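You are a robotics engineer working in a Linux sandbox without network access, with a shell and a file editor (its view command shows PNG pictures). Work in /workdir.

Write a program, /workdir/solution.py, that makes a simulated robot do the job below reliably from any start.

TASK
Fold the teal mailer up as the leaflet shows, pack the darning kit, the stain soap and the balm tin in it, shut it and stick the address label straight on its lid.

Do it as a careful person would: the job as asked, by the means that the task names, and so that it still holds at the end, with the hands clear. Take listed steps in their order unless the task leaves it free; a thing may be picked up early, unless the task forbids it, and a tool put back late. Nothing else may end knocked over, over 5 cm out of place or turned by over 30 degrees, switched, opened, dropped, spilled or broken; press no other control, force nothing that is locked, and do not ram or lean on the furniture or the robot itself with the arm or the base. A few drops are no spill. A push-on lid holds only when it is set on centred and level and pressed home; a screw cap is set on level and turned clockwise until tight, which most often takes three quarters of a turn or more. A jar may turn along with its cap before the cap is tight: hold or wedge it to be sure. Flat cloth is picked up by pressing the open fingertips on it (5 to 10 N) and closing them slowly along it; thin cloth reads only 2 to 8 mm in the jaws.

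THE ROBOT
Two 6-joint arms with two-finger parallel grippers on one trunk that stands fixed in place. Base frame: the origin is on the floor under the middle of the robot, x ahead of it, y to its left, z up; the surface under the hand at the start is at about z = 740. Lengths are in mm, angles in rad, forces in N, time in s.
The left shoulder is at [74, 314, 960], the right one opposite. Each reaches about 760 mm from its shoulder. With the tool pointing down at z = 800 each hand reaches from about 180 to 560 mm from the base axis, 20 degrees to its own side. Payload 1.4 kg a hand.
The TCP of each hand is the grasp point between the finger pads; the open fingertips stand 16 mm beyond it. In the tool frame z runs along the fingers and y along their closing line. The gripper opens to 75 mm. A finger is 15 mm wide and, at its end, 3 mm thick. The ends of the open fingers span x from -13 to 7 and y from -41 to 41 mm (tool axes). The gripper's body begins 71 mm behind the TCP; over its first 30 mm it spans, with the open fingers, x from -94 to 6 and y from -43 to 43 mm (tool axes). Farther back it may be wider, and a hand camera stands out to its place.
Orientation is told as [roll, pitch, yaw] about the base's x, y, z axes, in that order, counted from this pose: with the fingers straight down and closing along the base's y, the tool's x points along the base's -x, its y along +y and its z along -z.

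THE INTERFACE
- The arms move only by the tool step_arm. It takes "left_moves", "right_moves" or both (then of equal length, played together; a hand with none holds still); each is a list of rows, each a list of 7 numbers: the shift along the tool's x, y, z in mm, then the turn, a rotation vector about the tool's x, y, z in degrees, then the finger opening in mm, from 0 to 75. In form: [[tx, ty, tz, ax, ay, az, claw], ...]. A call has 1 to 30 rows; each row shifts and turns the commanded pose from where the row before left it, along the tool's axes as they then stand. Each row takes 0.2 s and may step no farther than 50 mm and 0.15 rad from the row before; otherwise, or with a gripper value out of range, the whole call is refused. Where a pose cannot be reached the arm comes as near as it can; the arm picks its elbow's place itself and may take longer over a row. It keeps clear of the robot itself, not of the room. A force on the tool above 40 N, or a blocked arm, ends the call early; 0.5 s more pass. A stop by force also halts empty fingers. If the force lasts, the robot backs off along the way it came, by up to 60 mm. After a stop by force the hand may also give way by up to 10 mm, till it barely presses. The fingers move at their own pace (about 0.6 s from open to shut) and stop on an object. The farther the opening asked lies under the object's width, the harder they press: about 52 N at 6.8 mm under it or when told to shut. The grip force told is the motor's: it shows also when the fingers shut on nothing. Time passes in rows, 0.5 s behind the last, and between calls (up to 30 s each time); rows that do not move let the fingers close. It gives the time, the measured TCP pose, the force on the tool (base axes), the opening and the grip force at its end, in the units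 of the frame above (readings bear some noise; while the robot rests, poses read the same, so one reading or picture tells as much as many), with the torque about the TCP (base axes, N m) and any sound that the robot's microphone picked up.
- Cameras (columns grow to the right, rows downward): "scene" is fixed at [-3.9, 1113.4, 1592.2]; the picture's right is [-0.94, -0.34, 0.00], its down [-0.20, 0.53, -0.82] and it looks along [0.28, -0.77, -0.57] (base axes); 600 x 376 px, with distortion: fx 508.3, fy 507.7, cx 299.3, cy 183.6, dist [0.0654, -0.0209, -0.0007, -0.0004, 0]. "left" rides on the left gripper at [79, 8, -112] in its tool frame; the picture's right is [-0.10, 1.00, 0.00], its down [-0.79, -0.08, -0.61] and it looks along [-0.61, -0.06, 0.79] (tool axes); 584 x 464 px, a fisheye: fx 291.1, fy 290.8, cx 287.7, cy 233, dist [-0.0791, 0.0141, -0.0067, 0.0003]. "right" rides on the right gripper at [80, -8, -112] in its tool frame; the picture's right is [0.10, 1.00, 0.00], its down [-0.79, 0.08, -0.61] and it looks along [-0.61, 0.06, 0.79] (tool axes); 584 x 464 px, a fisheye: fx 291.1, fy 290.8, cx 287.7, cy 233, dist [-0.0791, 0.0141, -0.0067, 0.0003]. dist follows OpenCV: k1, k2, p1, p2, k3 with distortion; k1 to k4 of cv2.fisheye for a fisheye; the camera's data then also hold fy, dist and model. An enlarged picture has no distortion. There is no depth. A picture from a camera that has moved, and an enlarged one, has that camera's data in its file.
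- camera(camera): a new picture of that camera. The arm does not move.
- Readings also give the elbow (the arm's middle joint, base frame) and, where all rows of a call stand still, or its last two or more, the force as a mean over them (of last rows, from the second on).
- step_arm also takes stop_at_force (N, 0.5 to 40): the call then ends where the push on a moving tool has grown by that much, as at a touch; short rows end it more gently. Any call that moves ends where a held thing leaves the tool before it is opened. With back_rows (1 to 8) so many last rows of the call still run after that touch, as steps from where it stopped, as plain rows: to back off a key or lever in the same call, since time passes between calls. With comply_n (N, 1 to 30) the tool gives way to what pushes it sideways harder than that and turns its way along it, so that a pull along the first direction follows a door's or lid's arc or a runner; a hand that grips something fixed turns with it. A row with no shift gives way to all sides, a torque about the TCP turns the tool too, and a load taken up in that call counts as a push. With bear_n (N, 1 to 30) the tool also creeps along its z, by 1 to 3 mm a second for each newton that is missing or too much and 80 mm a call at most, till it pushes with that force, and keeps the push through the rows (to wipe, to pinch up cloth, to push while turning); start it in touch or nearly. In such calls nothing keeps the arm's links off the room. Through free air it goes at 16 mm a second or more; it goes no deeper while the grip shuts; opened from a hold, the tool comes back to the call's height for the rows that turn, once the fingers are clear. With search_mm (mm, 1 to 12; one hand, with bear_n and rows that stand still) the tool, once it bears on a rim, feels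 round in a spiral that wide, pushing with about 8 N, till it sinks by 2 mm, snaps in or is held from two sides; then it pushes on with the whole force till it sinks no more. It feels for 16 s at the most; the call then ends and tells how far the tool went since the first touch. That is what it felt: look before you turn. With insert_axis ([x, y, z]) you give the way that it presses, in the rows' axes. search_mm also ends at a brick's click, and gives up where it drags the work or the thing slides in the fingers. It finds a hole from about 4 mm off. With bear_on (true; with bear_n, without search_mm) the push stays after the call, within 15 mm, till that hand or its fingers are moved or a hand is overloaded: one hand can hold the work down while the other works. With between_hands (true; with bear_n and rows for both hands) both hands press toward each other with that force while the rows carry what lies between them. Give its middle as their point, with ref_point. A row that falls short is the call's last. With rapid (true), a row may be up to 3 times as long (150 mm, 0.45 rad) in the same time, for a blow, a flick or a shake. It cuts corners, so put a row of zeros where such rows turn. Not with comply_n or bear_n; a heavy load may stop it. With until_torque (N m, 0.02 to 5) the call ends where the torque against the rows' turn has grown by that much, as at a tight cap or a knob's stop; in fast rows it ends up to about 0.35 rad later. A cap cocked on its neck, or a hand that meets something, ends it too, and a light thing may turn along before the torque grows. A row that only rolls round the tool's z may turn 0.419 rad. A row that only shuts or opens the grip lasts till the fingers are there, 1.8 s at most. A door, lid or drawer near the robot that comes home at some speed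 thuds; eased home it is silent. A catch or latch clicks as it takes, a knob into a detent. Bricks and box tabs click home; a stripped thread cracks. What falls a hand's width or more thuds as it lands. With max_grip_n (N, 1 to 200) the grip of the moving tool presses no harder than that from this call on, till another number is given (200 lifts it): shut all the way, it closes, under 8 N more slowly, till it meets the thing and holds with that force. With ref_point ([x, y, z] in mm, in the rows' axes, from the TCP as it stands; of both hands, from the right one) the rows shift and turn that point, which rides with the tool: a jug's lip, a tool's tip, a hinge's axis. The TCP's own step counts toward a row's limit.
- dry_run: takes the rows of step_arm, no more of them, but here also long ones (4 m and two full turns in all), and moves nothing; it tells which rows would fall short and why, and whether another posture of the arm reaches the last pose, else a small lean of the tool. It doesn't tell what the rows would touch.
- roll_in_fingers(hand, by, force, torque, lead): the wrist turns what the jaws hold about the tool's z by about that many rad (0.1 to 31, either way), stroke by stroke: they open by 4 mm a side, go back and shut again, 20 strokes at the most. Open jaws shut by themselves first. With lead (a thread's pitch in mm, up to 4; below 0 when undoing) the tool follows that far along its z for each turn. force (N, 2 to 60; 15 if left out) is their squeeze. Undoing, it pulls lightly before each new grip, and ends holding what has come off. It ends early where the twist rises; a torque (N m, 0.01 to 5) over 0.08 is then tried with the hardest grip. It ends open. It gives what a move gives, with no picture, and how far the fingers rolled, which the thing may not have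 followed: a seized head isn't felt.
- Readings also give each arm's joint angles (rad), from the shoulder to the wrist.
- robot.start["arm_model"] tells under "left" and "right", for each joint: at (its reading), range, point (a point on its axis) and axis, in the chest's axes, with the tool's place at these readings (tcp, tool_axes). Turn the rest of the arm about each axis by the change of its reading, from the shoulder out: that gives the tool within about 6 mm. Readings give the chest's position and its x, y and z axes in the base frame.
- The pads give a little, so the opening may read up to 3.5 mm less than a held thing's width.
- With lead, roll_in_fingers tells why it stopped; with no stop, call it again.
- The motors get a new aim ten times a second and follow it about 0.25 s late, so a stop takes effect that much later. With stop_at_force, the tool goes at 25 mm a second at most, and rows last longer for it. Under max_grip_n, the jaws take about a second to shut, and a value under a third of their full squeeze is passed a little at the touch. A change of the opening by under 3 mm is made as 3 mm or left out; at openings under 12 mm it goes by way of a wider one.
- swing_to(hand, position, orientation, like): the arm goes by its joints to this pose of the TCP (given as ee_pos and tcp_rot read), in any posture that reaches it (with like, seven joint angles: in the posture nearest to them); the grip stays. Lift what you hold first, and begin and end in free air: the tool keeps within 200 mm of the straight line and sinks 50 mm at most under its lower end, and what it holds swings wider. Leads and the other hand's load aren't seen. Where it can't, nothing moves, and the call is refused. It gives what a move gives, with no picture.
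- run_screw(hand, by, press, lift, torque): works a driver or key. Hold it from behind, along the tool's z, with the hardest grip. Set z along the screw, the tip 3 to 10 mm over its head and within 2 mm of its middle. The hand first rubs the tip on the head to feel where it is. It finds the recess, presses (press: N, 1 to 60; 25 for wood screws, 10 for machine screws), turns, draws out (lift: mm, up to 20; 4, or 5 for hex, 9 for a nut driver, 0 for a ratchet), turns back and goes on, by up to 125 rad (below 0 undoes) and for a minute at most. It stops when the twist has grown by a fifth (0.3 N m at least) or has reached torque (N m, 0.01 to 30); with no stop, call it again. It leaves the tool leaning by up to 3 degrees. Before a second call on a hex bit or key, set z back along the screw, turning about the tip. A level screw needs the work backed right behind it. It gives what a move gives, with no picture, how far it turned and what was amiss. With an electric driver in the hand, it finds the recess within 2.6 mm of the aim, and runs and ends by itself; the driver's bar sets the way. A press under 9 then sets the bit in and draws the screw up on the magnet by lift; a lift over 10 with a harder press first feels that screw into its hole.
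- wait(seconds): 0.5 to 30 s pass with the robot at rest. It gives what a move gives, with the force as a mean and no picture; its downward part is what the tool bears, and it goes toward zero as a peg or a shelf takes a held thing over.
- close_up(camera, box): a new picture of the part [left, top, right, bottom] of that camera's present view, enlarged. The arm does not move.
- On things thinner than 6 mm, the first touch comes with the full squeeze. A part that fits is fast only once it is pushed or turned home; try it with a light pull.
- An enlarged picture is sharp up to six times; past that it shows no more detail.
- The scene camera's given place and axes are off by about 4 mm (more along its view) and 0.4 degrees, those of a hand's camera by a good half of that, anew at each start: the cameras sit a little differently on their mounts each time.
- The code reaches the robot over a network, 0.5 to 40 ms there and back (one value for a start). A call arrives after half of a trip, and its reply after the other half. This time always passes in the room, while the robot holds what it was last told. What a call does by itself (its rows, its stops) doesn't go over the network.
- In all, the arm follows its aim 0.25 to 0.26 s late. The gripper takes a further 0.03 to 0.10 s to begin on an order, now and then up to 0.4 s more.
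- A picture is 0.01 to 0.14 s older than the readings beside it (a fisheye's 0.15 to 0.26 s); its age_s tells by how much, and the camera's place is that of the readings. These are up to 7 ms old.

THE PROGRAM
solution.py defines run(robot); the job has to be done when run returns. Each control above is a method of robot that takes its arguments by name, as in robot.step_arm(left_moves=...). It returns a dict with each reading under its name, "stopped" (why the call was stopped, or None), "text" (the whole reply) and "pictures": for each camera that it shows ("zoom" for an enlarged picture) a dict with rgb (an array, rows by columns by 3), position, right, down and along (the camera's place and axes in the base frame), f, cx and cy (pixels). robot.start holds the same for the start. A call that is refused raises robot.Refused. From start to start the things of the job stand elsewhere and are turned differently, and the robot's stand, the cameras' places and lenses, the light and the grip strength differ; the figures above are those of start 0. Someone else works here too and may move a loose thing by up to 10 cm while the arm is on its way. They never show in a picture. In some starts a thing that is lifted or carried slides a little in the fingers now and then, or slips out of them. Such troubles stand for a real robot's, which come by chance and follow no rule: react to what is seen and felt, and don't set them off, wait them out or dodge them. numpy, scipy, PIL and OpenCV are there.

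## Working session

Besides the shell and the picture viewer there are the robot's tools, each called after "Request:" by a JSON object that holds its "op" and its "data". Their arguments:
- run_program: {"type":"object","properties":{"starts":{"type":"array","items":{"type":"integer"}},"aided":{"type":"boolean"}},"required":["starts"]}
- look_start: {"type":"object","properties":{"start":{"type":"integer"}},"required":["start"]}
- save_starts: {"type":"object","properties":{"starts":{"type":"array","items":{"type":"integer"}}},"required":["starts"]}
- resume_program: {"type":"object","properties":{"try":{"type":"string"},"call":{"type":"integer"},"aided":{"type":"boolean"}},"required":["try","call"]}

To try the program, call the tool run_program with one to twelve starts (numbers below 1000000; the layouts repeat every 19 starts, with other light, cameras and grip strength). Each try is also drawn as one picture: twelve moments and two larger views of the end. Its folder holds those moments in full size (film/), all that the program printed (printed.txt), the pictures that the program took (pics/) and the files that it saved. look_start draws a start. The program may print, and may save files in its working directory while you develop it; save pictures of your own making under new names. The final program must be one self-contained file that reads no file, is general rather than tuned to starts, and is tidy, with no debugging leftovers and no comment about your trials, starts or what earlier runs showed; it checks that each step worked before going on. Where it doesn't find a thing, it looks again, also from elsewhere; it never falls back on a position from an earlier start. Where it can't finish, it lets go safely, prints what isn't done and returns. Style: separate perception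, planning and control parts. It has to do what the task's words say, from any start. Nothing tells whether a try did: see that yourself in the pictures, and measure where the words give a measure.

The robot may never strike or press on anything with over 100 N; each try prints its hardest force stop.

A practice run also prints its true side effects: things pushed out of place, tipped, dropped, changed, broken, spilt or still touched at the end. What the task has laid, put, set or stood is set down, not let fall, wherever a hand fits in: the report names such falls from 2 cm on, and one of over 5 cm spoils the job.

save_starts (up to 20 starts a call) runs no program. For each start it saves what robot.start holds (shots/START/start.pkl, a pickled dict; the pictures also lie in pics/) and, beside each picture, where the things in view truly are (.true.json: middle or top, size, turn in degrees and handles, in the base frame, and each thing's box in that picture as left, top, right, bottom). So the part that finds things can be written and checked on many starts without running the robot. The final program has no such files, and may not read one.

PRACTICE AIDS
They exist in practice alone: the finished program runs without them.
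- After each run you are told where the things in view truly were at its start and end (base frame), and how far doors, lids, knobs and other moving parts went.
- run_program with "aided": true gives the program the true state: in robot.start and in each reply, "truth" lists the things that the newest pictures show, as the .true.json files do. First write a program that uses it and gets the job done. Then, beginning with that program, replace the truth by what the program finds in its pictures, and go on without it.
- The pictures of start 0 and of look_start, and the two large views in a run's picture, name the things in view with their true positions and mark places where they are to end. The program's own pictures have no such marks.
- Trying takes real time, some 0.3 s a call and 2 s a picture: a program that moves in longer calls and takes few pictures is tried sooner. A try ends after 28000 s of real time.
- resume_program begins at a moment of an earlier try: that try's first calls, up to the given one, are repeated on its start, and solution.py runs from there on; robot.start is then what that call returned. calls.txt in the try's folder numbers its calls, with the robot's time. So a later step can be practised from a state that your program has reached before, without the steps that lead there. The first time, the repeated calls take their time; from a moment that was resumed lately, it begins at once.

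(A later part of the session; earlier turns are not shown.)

```bash
cd /workdir && ls runs | tail -8 && ls runs/158_start150 | head -40 && sed -n '/pack/,$p' runs/158_start150/log.txt | cut -c1-230 | tail -70
```

```text
157_start154
157_start160
158_start150
159_start150
160_start150
161_start150
162_start150
163_start150
calls.txt
film
film.png
lid413.pkl
lid417.pkl
lid421.pkl
lid456.pkl
log.txt
look086.pkl
look095.pkl
look107.pkl
look109.pkl
look119.pkl
look121.pkl
look135.pkl
look137.pkl
look149.pkl
look156.pkl
look161.pkl
look168.pkl
look177.pkl
look191.pkl
look201.pkl
look208.pkl
look215.pkl
look224.pkl
look243.pkl
look256.pkl
look262.pkl
look275.pkl
look281.pkl
look287.pkl
look305.pkl
look313.pkl
look321.pkl
look323.pkl
look328.pkl
look335.pkl
look342.pkl
look349.pkl
  fit14 c193 v1 sup 0.85 n228 err [-1.5 -0.5 -0.6] -1  15<approach:2078<hold_wall:2401<chan
  pinch left 8.7 True
== 11 fold_ears('right',) call 199 t=432 TRUE 414,149,10 t0 F89 B89 lfe90 lbe90 lw-8 lo90 lt93 li87
  fit15 c201 v1 sup 0.96 n278 err [-1.2 -1.2 -1. ] -1 F87~1/89 B88~2/89 L2~2/? rbe-38~2/? 15<inspect:2067<inspect_held:2301<in
  fit16 c208 v1 sup 0.94 n269 err [ 1.  -1.5 -0.5] -1 F88~2/89 B88~1/89 L2~2/-0 rfe82~25/? 15<inspect:2067<inspect_held:2301<in
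  edge right front ear 91 None
  fit17 c215 v1 sup 0.92 n260 err [ 1.7 -2.4 -0.6] -0 F87~2/89 B89~1/? L-0~2/? rbe82~25/? 15<inspect:2067<inspect_held:2301<in
  edge right back ear 97 None
== 12 raise_flap('right',) call 214 t=478 TRUE 415,151,10 t0 F89 lfe90 lbe90 lo90 lt93 li87
  fit18 c224 v1 sup 0.93 n261 err [ 0.   2.7 -0.7] 0 F88~2/89 B88~1/90 L2~2/? ro41~1/? rt1~3/1 ri1~3/1 15<inspect:2067<inspect_held:2301<in
== 13 roll_wall('right',) call 223 t=496 TRUE 413,152,10 t1 F89 B90 lfe90 lbe90 lw-8 lo90 lt94 li87
== 14 lock_wall('right',) call 227 t=509 TRUE 413,152,10 t0 lfe90 lbe90 lo90 lt94 li87 rfe90 rbe90 ro90 rt77 ri103
    heard: click, click _move:43<seat_tabs:2382<lock_wall:2388<_run_code:88<_run_module_as_mai
== 15 pack call 236 t=523 TRUE 413,153,10 t0 lfe90 lbe90 lo90 lt94 li87 rfe90 ro90 rt92 ri87
  fit19 c243 v1 sup 0.92 n227 err [-0.3 -2.7 -0.1] -1 L0~1/-0 15<inspect:2067<look_into_box:2538<p
  item darning kit moved 1 err [-1.1  1.9  0. ] -1
  fit20 c250 v1 sup 0.77 n216 err [-0.1 -1.8 -0.8] -1 L1~1/-0 15<approach:2078<pack_item:2576<pack
  fit21 c256 v1 sup 0.89 n230 err [ 0.2 -0.7 -0.4] -0 L0~1/-0 15<inspect:2067<look_into_box:2538<p
  fit22 c262 v1 sup 0.91 n228 err [-0.2 -0.5  0. ] -0 L1~1/-0 15<inspect:2067<look_into_box:2538<s
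  item stain soap moved 4 err [-0.4 -4.6  0. ] -1
  fit23 c269 v1 sup 0.95 n242 err [-0.4 -0.8 -1. ] -1 L1~1/-0 15<approach:2078<pack_item:2576<pack
  fit24 c275 v1 sup 0.80 n126 err [ 4.5 -1.3  0.2] -1 L3~1/-0 15<inspect:2067<look_into_box:2538<p
  fit25 c281 v1 sup 0.83 n139 err [ 3.5 -1.4 -0.2] -2 L2~1/-0 15<inspect:2067<look_into_box:2538<s
  fit26 c287 v1 sup 0.84 n135 err [ 3.4 -0.4 -0.2] -2 L1~1/-0 15<inspect:2067<look_into_box:2538<s
  item balm tin moved 2 err [ 4.2 -1.7  0. ] 12
  fit27 c295 v1 sup 0.87 n178 err [0.1 0.4 0.1] 0 L1~1/-0 15<approach:2078<pack_item:2576<pack
   STOP call 296 stopped in row 4 (left hand): the held thing left the tool;  [0.8, -0.9, -0.8] [-0.4, 0.3, 0.1] 0.1 45.6 [] _move:43<put:2475<pack_item:2577<pack:2588<_run_code:88<_run_module_as
== 16 crease_tuck call 303 t=661 TRUE 403,101,-9 t0 F89 lo90 lt93 li87 rfe90 ro90 rt92 ri87
  fit28 c305 v1 sup 0.96 n249 err [-0.6  0.3  0.2] -0 B89~1/89 L-0~2/-0 15<inspect:2067<hold_wall:2400<creas
  fit29 c307 v1 sup 0.92 n279 err [-1.2  0.1 -0.5] -1  15<approach:2078<hold_wall:2401<crea
  pinch left 8.7 True
  fit30 c313 v1 sup 0.90 n169 err [ 3.1  0.1 -0.3] -2 L1~1/? T-0~4/0 15<inspect:2067<inspect_held:2301<in
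   STOP call 316 stopped in row 9 (right hand): the held thing left the tool; [0.4, 0.3, -0.4] [0.0, -0.2, 0.1] 59.3 3.1 [] _move:43<follow:2009<twist:2620<crease_tuck:2632<_run_code:88<_run_mod
   weak c321 v1 sup 0.74 [0.4 0.5 0.3]
  fit31 c323 v2 sup 0.94 n553 err [ 1.2 -3.1  0.6] -2 L-1~0/-0 T53~1/? 15<inspect:2067<inspect_held:2301<in
== 17 fold_wings call 326 t=705 TRUE 404,9,1 t0 F89 B89 lfe90 lbe90 lw-8 lo90 lt92 li88 ri87
  fit32 c328 v1 sup 0.87 n195 err [1.8 0.2 0.1] -2 L0~1/-1 rw-1~2/0 15<inspect:2067<inspect_held:2301<in
  fit33 c335 v1 sup 0.92 n224 err [-0.9 -1.1  0.1] -0 L-0~1/? rw51~2/46 15<inspect:2067<inspect_held:2301<in
  fit34 c342 v1 sup 0.94 n229 err [-1.   0.1 -0.1] -1 L-2~0/-0 lw-0~3/-8 15<inspect:2067<inspect_lid:2611<twi
  fit35 c349 v1 sup 0.90 n227 err [-0.9  0.2 -0.1] -1 L-2~0/-0 lw47~2/45 15<inspect:2067<inspect_lid:2611<twi
== 18 shut_lid call 354 t=777 TRUE 395,17,0 t0 B90 T45 lw103 lt91 rbe90 rw172 ro90 rt92 ri87
  fit36 c358 v1 sup 0.84 n183 err [-5.4 -2.6 -1.3] -1 L43~0/42 T45~2/45 15<inspect:2067<shut_lid:2676<_run_c
   STOP call 362 stopped in row 5 (left hand): the held thing left the tool;  [0.3, -0.2, 1.5] [0.7, -0.3, -0.1] 1.1 59.3 [] _move:43<shut_lid:2682<_run_code:88<_run_module_as_main:203
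  fit37 c366 v1 sup 0.95 n263 err [ 0.5 -1.5 -0.1] -1 L45~0/42 T107~2/112 15<inspect:2067<tighten_knee:2665<sh
   weak c371 v1 sup 0.73 [0.5 0.5 0.3]
  fit38 c373 v2 sup 0.89 n394 err [-3.  -1.7 -1.5] -1 L86~0/84 15<inspect:2067<press_lid:2692<shut_
== 19 stick_label call 380 t=831 TRUE 391,33,-2 t0 F89 B91 L91 T88 lw130 lo90 lt91 li88 rw103 rt92
  label c385 misfit 8.3 (array([-0. , -2.7,  0. ]), array([0. , 0. , 1.5]), array([ 419., -314.,  815.]), np.float64(33.6)) true [(array([ 422., -314.,  816.]), np.float64(32.4), 0)] fit_solid:57<pick_label:2720<stick_label
  label c389 misfit 4.5 (array([-1.7, -2.2,  0. ]), array([0., 0., 2.]), array([ 419., -314.,  815.]), np.float64(34.2)) true [(array([ 422., -314.,  816.]), np.float64(32.4), 0)] fit_solid:57<pick_label:2720<stick_label
  label c393 misfit 4.7 (array([-1.2, -1.5,  0. ]), array([0. , 0. , 1.5]), array([ 419., -314.,  815.]), np.float64(33.9)) true [(array([ 422., -314.,  816.]), np.float64(32.4), 0)] fit_solid:57<pick_label:2720<stick_label
  label c397 misfit 8.4 (array([-1.2, -2.1,  0. ]), array([0. , 0. , 1.6]), array([ 419., -314.,  815.]), np.float64(34.0)) true [(array([ 422., -314.,  816.]), np.float64(32.4), 0)] fit_solid:57<pick_label:2720<stick_label
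   weak c403 v1 sup 0.21 [1.4 7.9 0.8]
   weak c405 v1 sup 0.09 [1.3 8.  1. ]
   weak c405 v1 sup 0.66 [0.5 0.4 0.3]
   weak c407 v2 sup 0.18 [0.6 1.1 0.4]
   weak c407 v2 sup 0.72 [0.4 0.3 0.2]
   weak c409 v3 sup 0.22 [0.5 1.  0.4]
  fit39 c409 v3 sup 0.83 n530 err [-3.3 -0.2 -0.6] -0  15<inspect:2067<label_in_hand:2749<s
   weak c413 v1 sup 0.68 [0.6 0.5 0.4]
  fit40 c413 v1 sup 0.68 n85 err [-3.3 -1.4 -0.6] -1  15<label_in_hand:2751<stick_label:27
  label c413 onlid misfit 2.4 (array([ 8.7, -6.5, -1.4]), array([-3. ,  0.8, -2.9])) eye [-19.  38. 312.] true in box [  8.  -8. 134.] 28.0 46
   weak c417 v1 sup 0.76 [0.6 0.5 0.4]
  fit41 c417 v1 sup 0.76 n117 err [-2.2 -1.2 -1.3] -2  15<label_in_hand:2751<stick_label:27
  label c417 onlid misfit 2.5 (array([13.7, -7.7, -1.2]), array([-7.3,  1.9,  0.2])) eye [-82.   9. 311.] true in box [  4.  -9. 130.] 8.0 47
  fit42 c421 v1 sup 0.86 n107 err [-1.6 -1.5 -1.3] -2  15<label_in_hand:2751<stick_label:27
  label c421 onlid misfit 2.6 (array([ 9.6, -7.9, -1.2]), array([-4.6,  1.1, -2.2])) eye [ -4.  38. 324.] true in box [  3. -10. 128.] -3.0 47
== 20 smooth_label call 429 t=923 TRUE 359,107,7 t0 B91 L91 lbe90 lw128 lt91 rbe90 rw100 ro90 rt92 ri88
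  fit43 c456 v1 sup 0.87 n229 err [-1.2 -0.4 -1.1] -0  15<inspect:2067<smooth_label:2795<_r
  label c456 onlid misfit inf None eye [-91.   8. 271.] true in box [-152. -494.  174.] 82.0 90
FAIL Trouble('the label does not lie straight on the lid') [('smooth_label', 2800)] call 457 TRUE 359,107,7 t0 F89 B91 L91 T89 lbe90 lw128 lo90 lt91 li88
```

```bash
cd /workdir && cat src/things.py | head -150 && cat src/survey.py && cat src/body.py
```

```text
import cv2
import numpy as np
from scipy.optimize import least_squares
from geom import *
from camera import *
from mailer import *
from outline import *

ITEMS = {'darning kit': (75, 48, 17), 'balm tin': (50, 50, 17), 'stain soap': (70, 40, 17)}
LABEL = (90, 60, 0)
FEEDER = (118, 120, 75)
FEEDER_BEHIND_LABEL = 38.0


def colour_mask(view, table, name):
    red, blue, bright = view.hues(table)
    return {'darning kit': (red > 0.13) & (blue > 0.09) & (bright > 0.4),
            'stain soap': (blue < -0.33) & (red < 0.2) & (bright > 0.4),
            'balm tin': (red > 0.13) & (blue < -0.05) & (blue > -3.2 * red) & (bright < 0.72),
            'label': (np.abs(red + 0.04) < 0.12) & (blue > 0.06) & (bright > 0.52),
            'feeder': (bright < 0.65) & (blue > 0.11) & (view.teal < TEAL),
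            'table': (np.abs(red) < 0.06) & (np.abs(blue) < 0.09) & (bright > 0.45)}[name]


class TopView:
    """The working area seen from above, as a grid; rows run along x and columns along y."""
    CELL = 4.0
    X, Y = np.arange(40, 960, CELL), np.arange(-800, 800, CELL)

    def __init__(self, views, masks, z=0.0):
        """Each cell gets the mean of the masks, which run from -1 to 1, over the views that see it."""
        P = np.stack([*np.meshgrid(self.X, self.Y, indexing='ij'), np.full((len(self.X), len(self.Y)), TABLE + z)], -1)
        total, seen = np.zeros(P.shape[:2], np.float32), np.zeros(P.shape[:2], np.float32)
        for view, mask in zip(views, masks):
            uv = view.project(P)
            sees = view.sees(uv) & (unit(P - view.pose[:3, 3])[..., 2] < -0.35)
            total, seen = total + sees * sample(np.float32(mask), uv), seen + sees
        self.map, self.seen = np.float32(total / np.maximum(seen, 1)), seen > 0

    def match(self, shapes, yaw, band):
        """For each cell, how well polygons with weights, and a band of the opposite round them, fit there: up to 1."""
        r = int((max(np.linalg.norm(outline, axis=1).max() for outline, _ in shapes) + band) / self.CELL) + 2
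        template = np.zeros((2 * r + 1, 2 * r + 1), np.float32)
        for outline, weight in shapes:
            corners = np.asarray(outline)[:, :2] @ rot(EZ, yaw)[:2, :2].T / self.CELL + r
            cv2.fillPoly(template, [np.int32(corners[:, ::-1] * 8)], weight, shift=3)
        ring = (cv2.distanceTransform(np.uint8(template == 0), cv2.DIST_L2, 3) < band / self.CELL) & (template == 0)
        inner, outer = template > 0, (template < 0) | ring
        padded = cv2.copyMakeBorder(self.map, r, r, r, r, cv2.BORDER_CONSTANT, value=0)
        return cv2.matchTemplate(padded, np.float32(inner / inner.sum() - outer / outer.sum()) / 2, cv2.TM_CCORR)


def best_place(scores, yaws):
    """The pose on the table with the highest score, and that score; scores(yaw) gives a top view's grid of them."""
    on_table = np.uint8(np.outer((TopView.X > 150) & (TopView.X < 820), np.ones_like(TopView.Y)))
    peaks = [(cv2.minMaxLoc(scores(yaw), on_table), yaw) for yaw in yaws]
    (_, score, _, (column, row)), yaw = max(peaks, key=lambda peak: peak[0][1])
    return lying(TopView.X[row], TopView.Y[column], yaw), score


def colour_map(views, name, z):
    return TopView(views, [2.0 * colour_mask(v, v.table, name) - 1 for v in views], z)


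def rectangle(size, x=0.0):
    return np.array([(x + a * size[0] / 2, b * size[1] / 2, 0) for a, b in ((1, 1), (-1, 1), (-1, -1), (1, -1))])


def corners_of(name):
    """The corners of an item's solid shape, or of the label, about the middle of its underside."""
    size = ITEMS.get(name, LABEL)
    rim = [rot(EZ, a) @ EX * size[0] / 2 for a in range(0, 360, 10)] if name == 'balm tin' else rectangle(size)
    return np.vstack([rim, np.array(rim) + (0, 0, size[2])])


def rough_blank(views):
    top = TopView(views, [np.where(v.teal > TEAL, 1, np.where(v.red > 90, -1, 0)) for v in views])
    shapes = [(outline + (-90, 0, 0), 1) for _, _, _, outline in PANELS.values()]
    T, score = best_place(lambda yaw: top.match(shapes, yaw, 30), range(-180, 180, 4))
    return T @ pose((-90, 0, 0)) if score > 0.45 else None


def table_colour(view, blank):
    """The colour of the bare table round the blank."""
    ring = [(90 + x, y, 0) for x in range(-160, 200, 20) for y in (-275, -260, 260, 275)]
    ring += [(x, s * y, 0) for x in range(140, 320, 15) for y in (170, 190, 210, 230) for s in (1, -1)]
    uv = view.project(apply(blank, ring))
    colours = sample(view.rgb.astype(np.float32), uv)[view.sees(uv)]
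    return np.median(colours, 0) if len(colours) > 10 else None


def rough_item(views, name):
    top, shape = colour_map(views, name, 12), corners_of(name)
    T, score = best_place(lambda yaw: top.match([(shape[:len(shape) // 2], 1)], yaw, 16), range(0, 180, 15))
    return T if score > 0.4 else None


def rough_label(views):
    """Where a white label lies on a dark feeder."""
    dark, white = (colour_map(views, name, FEEDER[2]) for name in ('feeder', 'label'))
    feeder, label = [(rectangle(FEEDER, FEEDER_BEHIND_LABEL), 1), (rectangle(LABEL), -1)], [(rectangle(LABEL), 1)]
    T, score = best_place(lambda yaw: dark.match(feeder, yaw, 16).clip(0) * white.match(label, yaw, 16).clip(0),
                          range(-180, 180, 6))
    return shifted(T, (0, 0, FEEDER[2])) if score > 0.1 else None


def rough_place(views, name):
    return rough_label(views) if name == 'label' else rough_item(views, name)


def solid_parts(mask, scale, least):
    """A mask with its holes filled, and without spurs whose half width is under least (mm); scale is in pixels a mm."""
    def disc(radius):
        return cv2.getStructuringElement(cv2.MORPH_ELLIPSE, (max(1, round(radius * scale)) * 2 + 1,) * 2)
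    mask = cv2.morphologyEx(mask, cv2.MORPH_CLOSE, disc(3.5))
    cv2.drawContours(mask, cv2.findContours(mask, cv2.RETR_EXTERNAL, cv2.CHAIN_APPROX_NONE)[0], -1, 1, cv2.FILLED)
    return mask & cv2.dilate(cv2.erode(mask, disc(least)), disc(1.5 * least))


def rims(mask):
    """The convex rims of a mask's patches."""
    contours = cv2.findContours(mask, cv2.RETR_EXTERNAL, cv2.CHAIN_APPROX_NONE)[0]
    hulls = [cv2.convexHull(contour)[:, 0].astype(float) for contour in contours]
    return [hull + 0.4 * unit(hull - hull.mean(0)) for hull in hulls if len(hull) > 2]


def area(points):
    return cv2.contourArea(cv2.convexHull(np.float32(points)))


def blob_near(view, name, T, reach, partly):
    """The rim of the patch of a thing's colour that lies nearest to T, among those wholly, or partly, in view."""
    mask = np.uint8(colour_mask(view, view.table, name))
    centre, scale = view.project(T[:3, 3]), view.scale(T[:3, 3])
    if name == 'label':
        grey = view.rgb.mean(-1)
        middle = mask & cv2.circle(np.zeros_like(mask), np.int32(centre).tolist(), int(60 * scale), 1, -1)
        mask &= grey > 0.72 * np.percentile(grey[middle > 0] if middle.any() else grey, 80)
    expected = area(view.project(apply(T, corners_of(name))))
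    found = [rim for rim in rims(solid_parts(mask, scale, 4 if name == 'label' else 1.5))
             if 0.45 < area(rim) / expected < 2.0 and np.linalg.norm(rim.mean(0) - centre) < reach * scale
             and (partly or view.sees(rim).all())]
    return min(found, key=lambda rim: np.linalg.norm(rim.mean(0) - centre), default=None)


def fit_shape(patches, corners, T, spread, yaws=(0,)):
    """The pose near T at which a shape covers its patches (view, rim) best, and the misfit (mm).

    spread tells how far the shifts and turns along T's axes are likely to be off.
    """
import numpy as np
from worker import *


class Surveyor(Worker):
    """Finds the things on the table, and how the hands and cameras truly stand."""

    def find_blank(self):
        views = self.eyes.first_views()
        for attempt in range(3):
            T = rough_blank(views)
            if T is not None:
                return T
            for hand, s in SIDE.items():
                lifted = shifted(self.mover[hand].aim, (0, 0, 20))
                self.mover.go(hand, [lifted, pose((300, s * (330 - 140 * attempt), lifted[2, 3]), DOWN)], rest=2)
            views = [self.eyes.take(name) for name in ('scene', *SIDE)]
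        raise Trouble('the flat mailer is not to be seen')

    def sight_blank(self, view, sightings):
        spread = (25, 25, 15, 3, 3, 4) if view.name in SIDE else (20, 20, 8, 1, 1, 3)
        fit = fit_mailer([view], self.room.mailer, spread, {})
        if fit.support > 0.8 and fit.hits.sum() > 90:
            sightings.append(Sighting(view, fit))

    def calibrate(self):
        """Looks at the flat blank from many sides; gives the views that agree with each other."""
        room, eyes = self.room, self.eyes
        for attempt in range(3):
            sightings = []
            for hand in SIDE:
                self.rest(OTHER[hand])
                self.mover.go(hand, Way(opening=0))
                middle = apply(room.mailer.T, (60, 0, 0))
                points = vantage_points(self.router(hand), middle, (270, 420), (35, 90), 900, attempt)
                for q in most_varied([q for q, _ in points], 10):
                    self.travel(hand, q, rest=2)
                    self.sight_blank(eyes.take(hand), sightings)
            self.rest('right')
            view = eyes.close_up(apply(room.mailer.T, (90, 0, 0)), 330)
            if view is not None:
                self.sight_blank(view, sightings)
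            blank, misfits = eyes.calibrate(sightings, room.mailer.T)
            room.mailer = Mailer(blank)
            good = [s.view for s, m in zip(sightings, misfits) if m < 2.5]
            if all(sum(v.name == hand for v in good) >= 7 for hand in SIDE):
                return good
        raise Trouble('the cameras cannot be matched with the arms')

    def confirm(self, hand, name, views):
        """The pose of an item or the label that shows in the views and in a closer one as well; else None."""
        guess = rough_place(views, name)
        if guess is None:
            return None
        views = [self.view_from(hand, guess[:3, 3], (240, 360), (55, 90))]
        T = rough_place(views, name)
        if T is None or gap(T, guess)[0] > 100:
            return None
        T, misfit = fit_solid(views, name, T, 60)
        return T if misfit < 4 else None

    def search(self, hand, name, views=()):
        """Finds an item or the label: in the given views, or else in new ones from all over that side of the table."""
        for spot in [None] * bool(views) + [(430, 350), (300, 480), (580, 400), (420, 560), (400, 100), (400, -150)]:
            try:
                if spot is not None:
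                    views = [self.view_from(hand, vec(spot[0], SIDE[hand] * spot[1], TABLE), (330, 420), (55, 90))]
                T = self.confirm(hand, name, views)
            except Trouble:
                continue
            if T is not None:
                return T
        raise Trouble(f'the {name} is not to be seen')

    def survey(self):
        room = self.room
        room.mailer = Mailer(self.find_blank())
        room.far = apply(room.mailer.T, (316, 0, 0))[0] + 30
        views = self.calibrate()
        self.eyes.learn_table(views, room.mailer.T)
        room.table = bare_table(views)
        room.near, room.far = room.mailer.T[0, 3] - 120, leaflet_foot(room.table, room.mailer.T)
        room.place_label(self.search('right', 'label', views))
        for name in ITEMS:
            room.items[name] = self.search('left', name, views)
import numpy as np
from geom import *

BEAM = (pose((55, 0, 821)), vec(106, 428, 26))
POST = (pose((-50, 0, 1200)), vec(55, 55, 400))
TABLE_TOP = (pose((600, 0, TABLE - 100)), vec(700, 1200, 100))
FINGER = np.array([(0, 10, 6), (-7, -2, 8), (1, -2, 6)]
                  + [(x, z, t / 2) for z, back, t in ((-15, -30, 10), (-28, -46, 13), (-42, -66, 17), (-58, -90, 22))
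                     for x in np.linspace(7 - t / 2, back + t / 2, (7 - back) // t + 1)])
PALM = np.array([(x, y, -86, 16) for x in (-80, -56, -32, -9) for y in (-28, 0, 28)]
                + [(-44, 0, z, 31) for z in (-100, -120, -143, -166)]
                + [(25, 0, -100, 6), (50, 0, -106, 8), (79, 0, -112, 20)], float)
FINGER_BALLS, HAND_BALLS = 2 * len(FINGER), 2 * len(FINGER) + len(PALM)
UPPER_ARM_BALLS = 6


def hand_balls(opening):
    """Balls (x, y, z, radius) that cover the hand, in the tool's frame."""
    x, z, r = FINGER.T
    y = opening / 2 + r * np.where(z > -10, 0.3, 0.85)
    return np.vstack([np.c_[x, y, z, r], np.c_[x, -y, z, r], PALM])


def arm_balls(arm, q, opening, calibrated=True):
    """Balls that cover the hand and arm for a stack of postures: as they truly are, or as the robot reckons."""
    calibration = arm.calibration * calibrated
    T, P, A = arm.chain.frames(np.atleast_2d(q) + np.radians(calibration[:6]))
    hand = hand_balls(opening)
    hand_centres = hand[:, :3] @ T[:, :3, :3].transpose(0, 2, 1) + T[:, None, :3, 3]
    wrist = T[:, :3, :3] @ vec(-44, 0, -166) + T[:, :3, 3]
    motor = A[:, 4] * np.sign(A[0, 4] @ np.cross(A[0, 3], P[0, 3] - wrist[0]))
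    links = ([(wrist + motor * s, 31) for s in (38, 68)]
             + [(wrist + (P[:, 3] - wrist) * s, 34) for s in (0.5, 1)]
             + [(P[:, 3] + (P[:, 2] - P[:, 3]) * s, 36) for s in np.linspace(0.14, 1, 7)]
             + [(P[:, 2] + (P[:, 1] - P[:, 2]) * s, 40) for s in np.linspace(0, 0.9, UPPER_ARM_BALLS)])
    centres = np.concatenate([hand_centres, np.stack([c for c, _ in links], 1)], 1)
    radii = np.r_[hand[:, 3], [r for _, r in links]]
    return np.concatenate([apply(arm.foot(calibration), centres),
                           np.broadcast_to(radii[:, None], centres.shape[:2] + (1,))], -1)


def clear_of_blocks(balls, blocks):
    """For each posture, the least distance of its balls from any of the blocks."""
    least = np.full(len(balls), np.inf)
    for T, half in blocks:
        p = np.abs((balls[..., :3] - T[:3, 3]) @ T[:3, :3]) - half
        outside = np.maximum(p, 0)
        d = np.sqrt((outside * outside).sum(-1)) + np.minimum(p.max(-1), 0) - balls[..., 3]
        least = np.minimum(least, d.min(-1))
    return least


def clear_of_balls(balls, others):
    """For each posture, the least distance of its balls from those of the other arm."""
    a, b = balls[..., :3], others[..., :3]
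    square = (a * a).sum(-1)[:, :, None] + (b * b).sum(-1)[:, None] - 2 * a @ b.transpose(0, 2, 1)
    return (np.sqrt(np.maximum(square, 0)) - balls[:, :, None, 3] - others[:, None, :, 3]).min((1, 2))


def clear_of_robot(arm, q, opening):
    """Room (mm) that the motors' aims leave to the joint limits, a stretched elbow, the stand and the upper arm."""
    lower, upper = np.split(arm_balls(arm, q, opening, calibrated=False), [-UPPER_ARM_BALLS], 1)
    return np.min([60 * np.minimum(arm.chain.margin(q), q[:, 2] - 0.4) + 6, clear_of_blocks(lower, [BEAM, POST]) - 8,
                   clear_of_balls(lower[:, :HAND_BALLS], upper) - 14], 0)


def taken_up(arm, q, aim, opening):
    """Balls round an arm where it is and where its motors aim; the robot keeps the other arm off the latter."""
    reckoned = arm_balls(arm, aim, opening, calibrated=False)[:, FINGER_BALLS:]
    return np.concatenate([arm_balls(arm, q, opening), reckoned], 1)


class Router:
    """Finds ways through free air, as straight lines in the joints."""

    def __init__(self, arm, opening, other_balls, blocks):
        self.arm, self.opening, self.others, self.blocks = arm, opening, other_balls, blocks + [TABLE_TOP]
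        self.wanted = None

    def clearance(self, q):
        q = np.atleast_2d(q)
        balls = arm_balls(self.arm, q, self.opening)
        return np.min([clear_of_blocks(balls, self.blocks), clear_of_robot(self.arm, q, self.opening) + 6,
                       clear_of_balls(balls, self.others) - 10], 0)

    def distance(self, a, b):
        return np.linalg.norm((a - b) * (450, 450, 350, 220, 180, 110))

    def is_free(self, a, b, ends):
        """Whether the line keeps its distance, which may shrink toward the ends of the way."""
        q = np.linspace(a, b, 2 + int(self.distance(a, b) / 18))
        wanted = np.full(len(q), self.wanted)
        for end, room in ends:
            wanted = np.minimum(wanted, [room - 3 + 0.08 * self.distance(p, end) for p in q])
        return (self.clearance(q) >= wanted).all()

    def route(self, start, goal, extra=0.0):
        """Postures from start to goal, the goal included, with extra room; two trees grow toward each other."""
        self.wanted = 22.0 + extra
        ends = [(q, self.clearance(q)[0]) for q in (start, goal)]
        if self.is_free(start, goal, ends):
            return [goal]
        random = np.random.default_rng(0)
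        trees = [[[start]], [[goal]]]
        for k in range(900):
            grown, facing = trees[k % 2], trees[1 - k % 2]
            path = grown[int(random.integers(len(grown))) if k % 4 > 1 else 0]
            T = self.arm.true_at(path[-1])
            step = random.normal(size=3) * 60 + (0, 0, 50) - T[:3, 2] * random.uniform(0, 90)
            q = self.arm.posture(shifted(T, step) @ pose(R=exp_rot(random.normal(size=3) * 0.25)))
            if q is None:
                continue
            q += (facing[0][0] - q) * random.uniform(0, 0.5) * (k % 3 == 0)
            if self.clearance(q)[0] < self.wanted or not self.is_free(path[-1], q, ends):
                continue
            grown.append(path + [q])
            for other in sorted(facing, key=lambda p: self.distance(p[-1], q) + 60 * len(p))[:3]:
                if self.is_free(q, other[-1], ends):
                    joined = grown[-1] + other[::-1]
                    return self.shortened(joined[::-1] if k % 2 else joined, ends)
        raise Trouble(f'the {self.arm.name} arm finds no free way')

    def shortened(self, path, ends):
        kept, i = [], 0
        while i < len(path) - 1:
            i = next(j for j in range(len(path) - 1, i, -1) if j == i + 1 or self.is_free(path[i], path[j], ends))
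            kept.append(path[i])
        return kept
```

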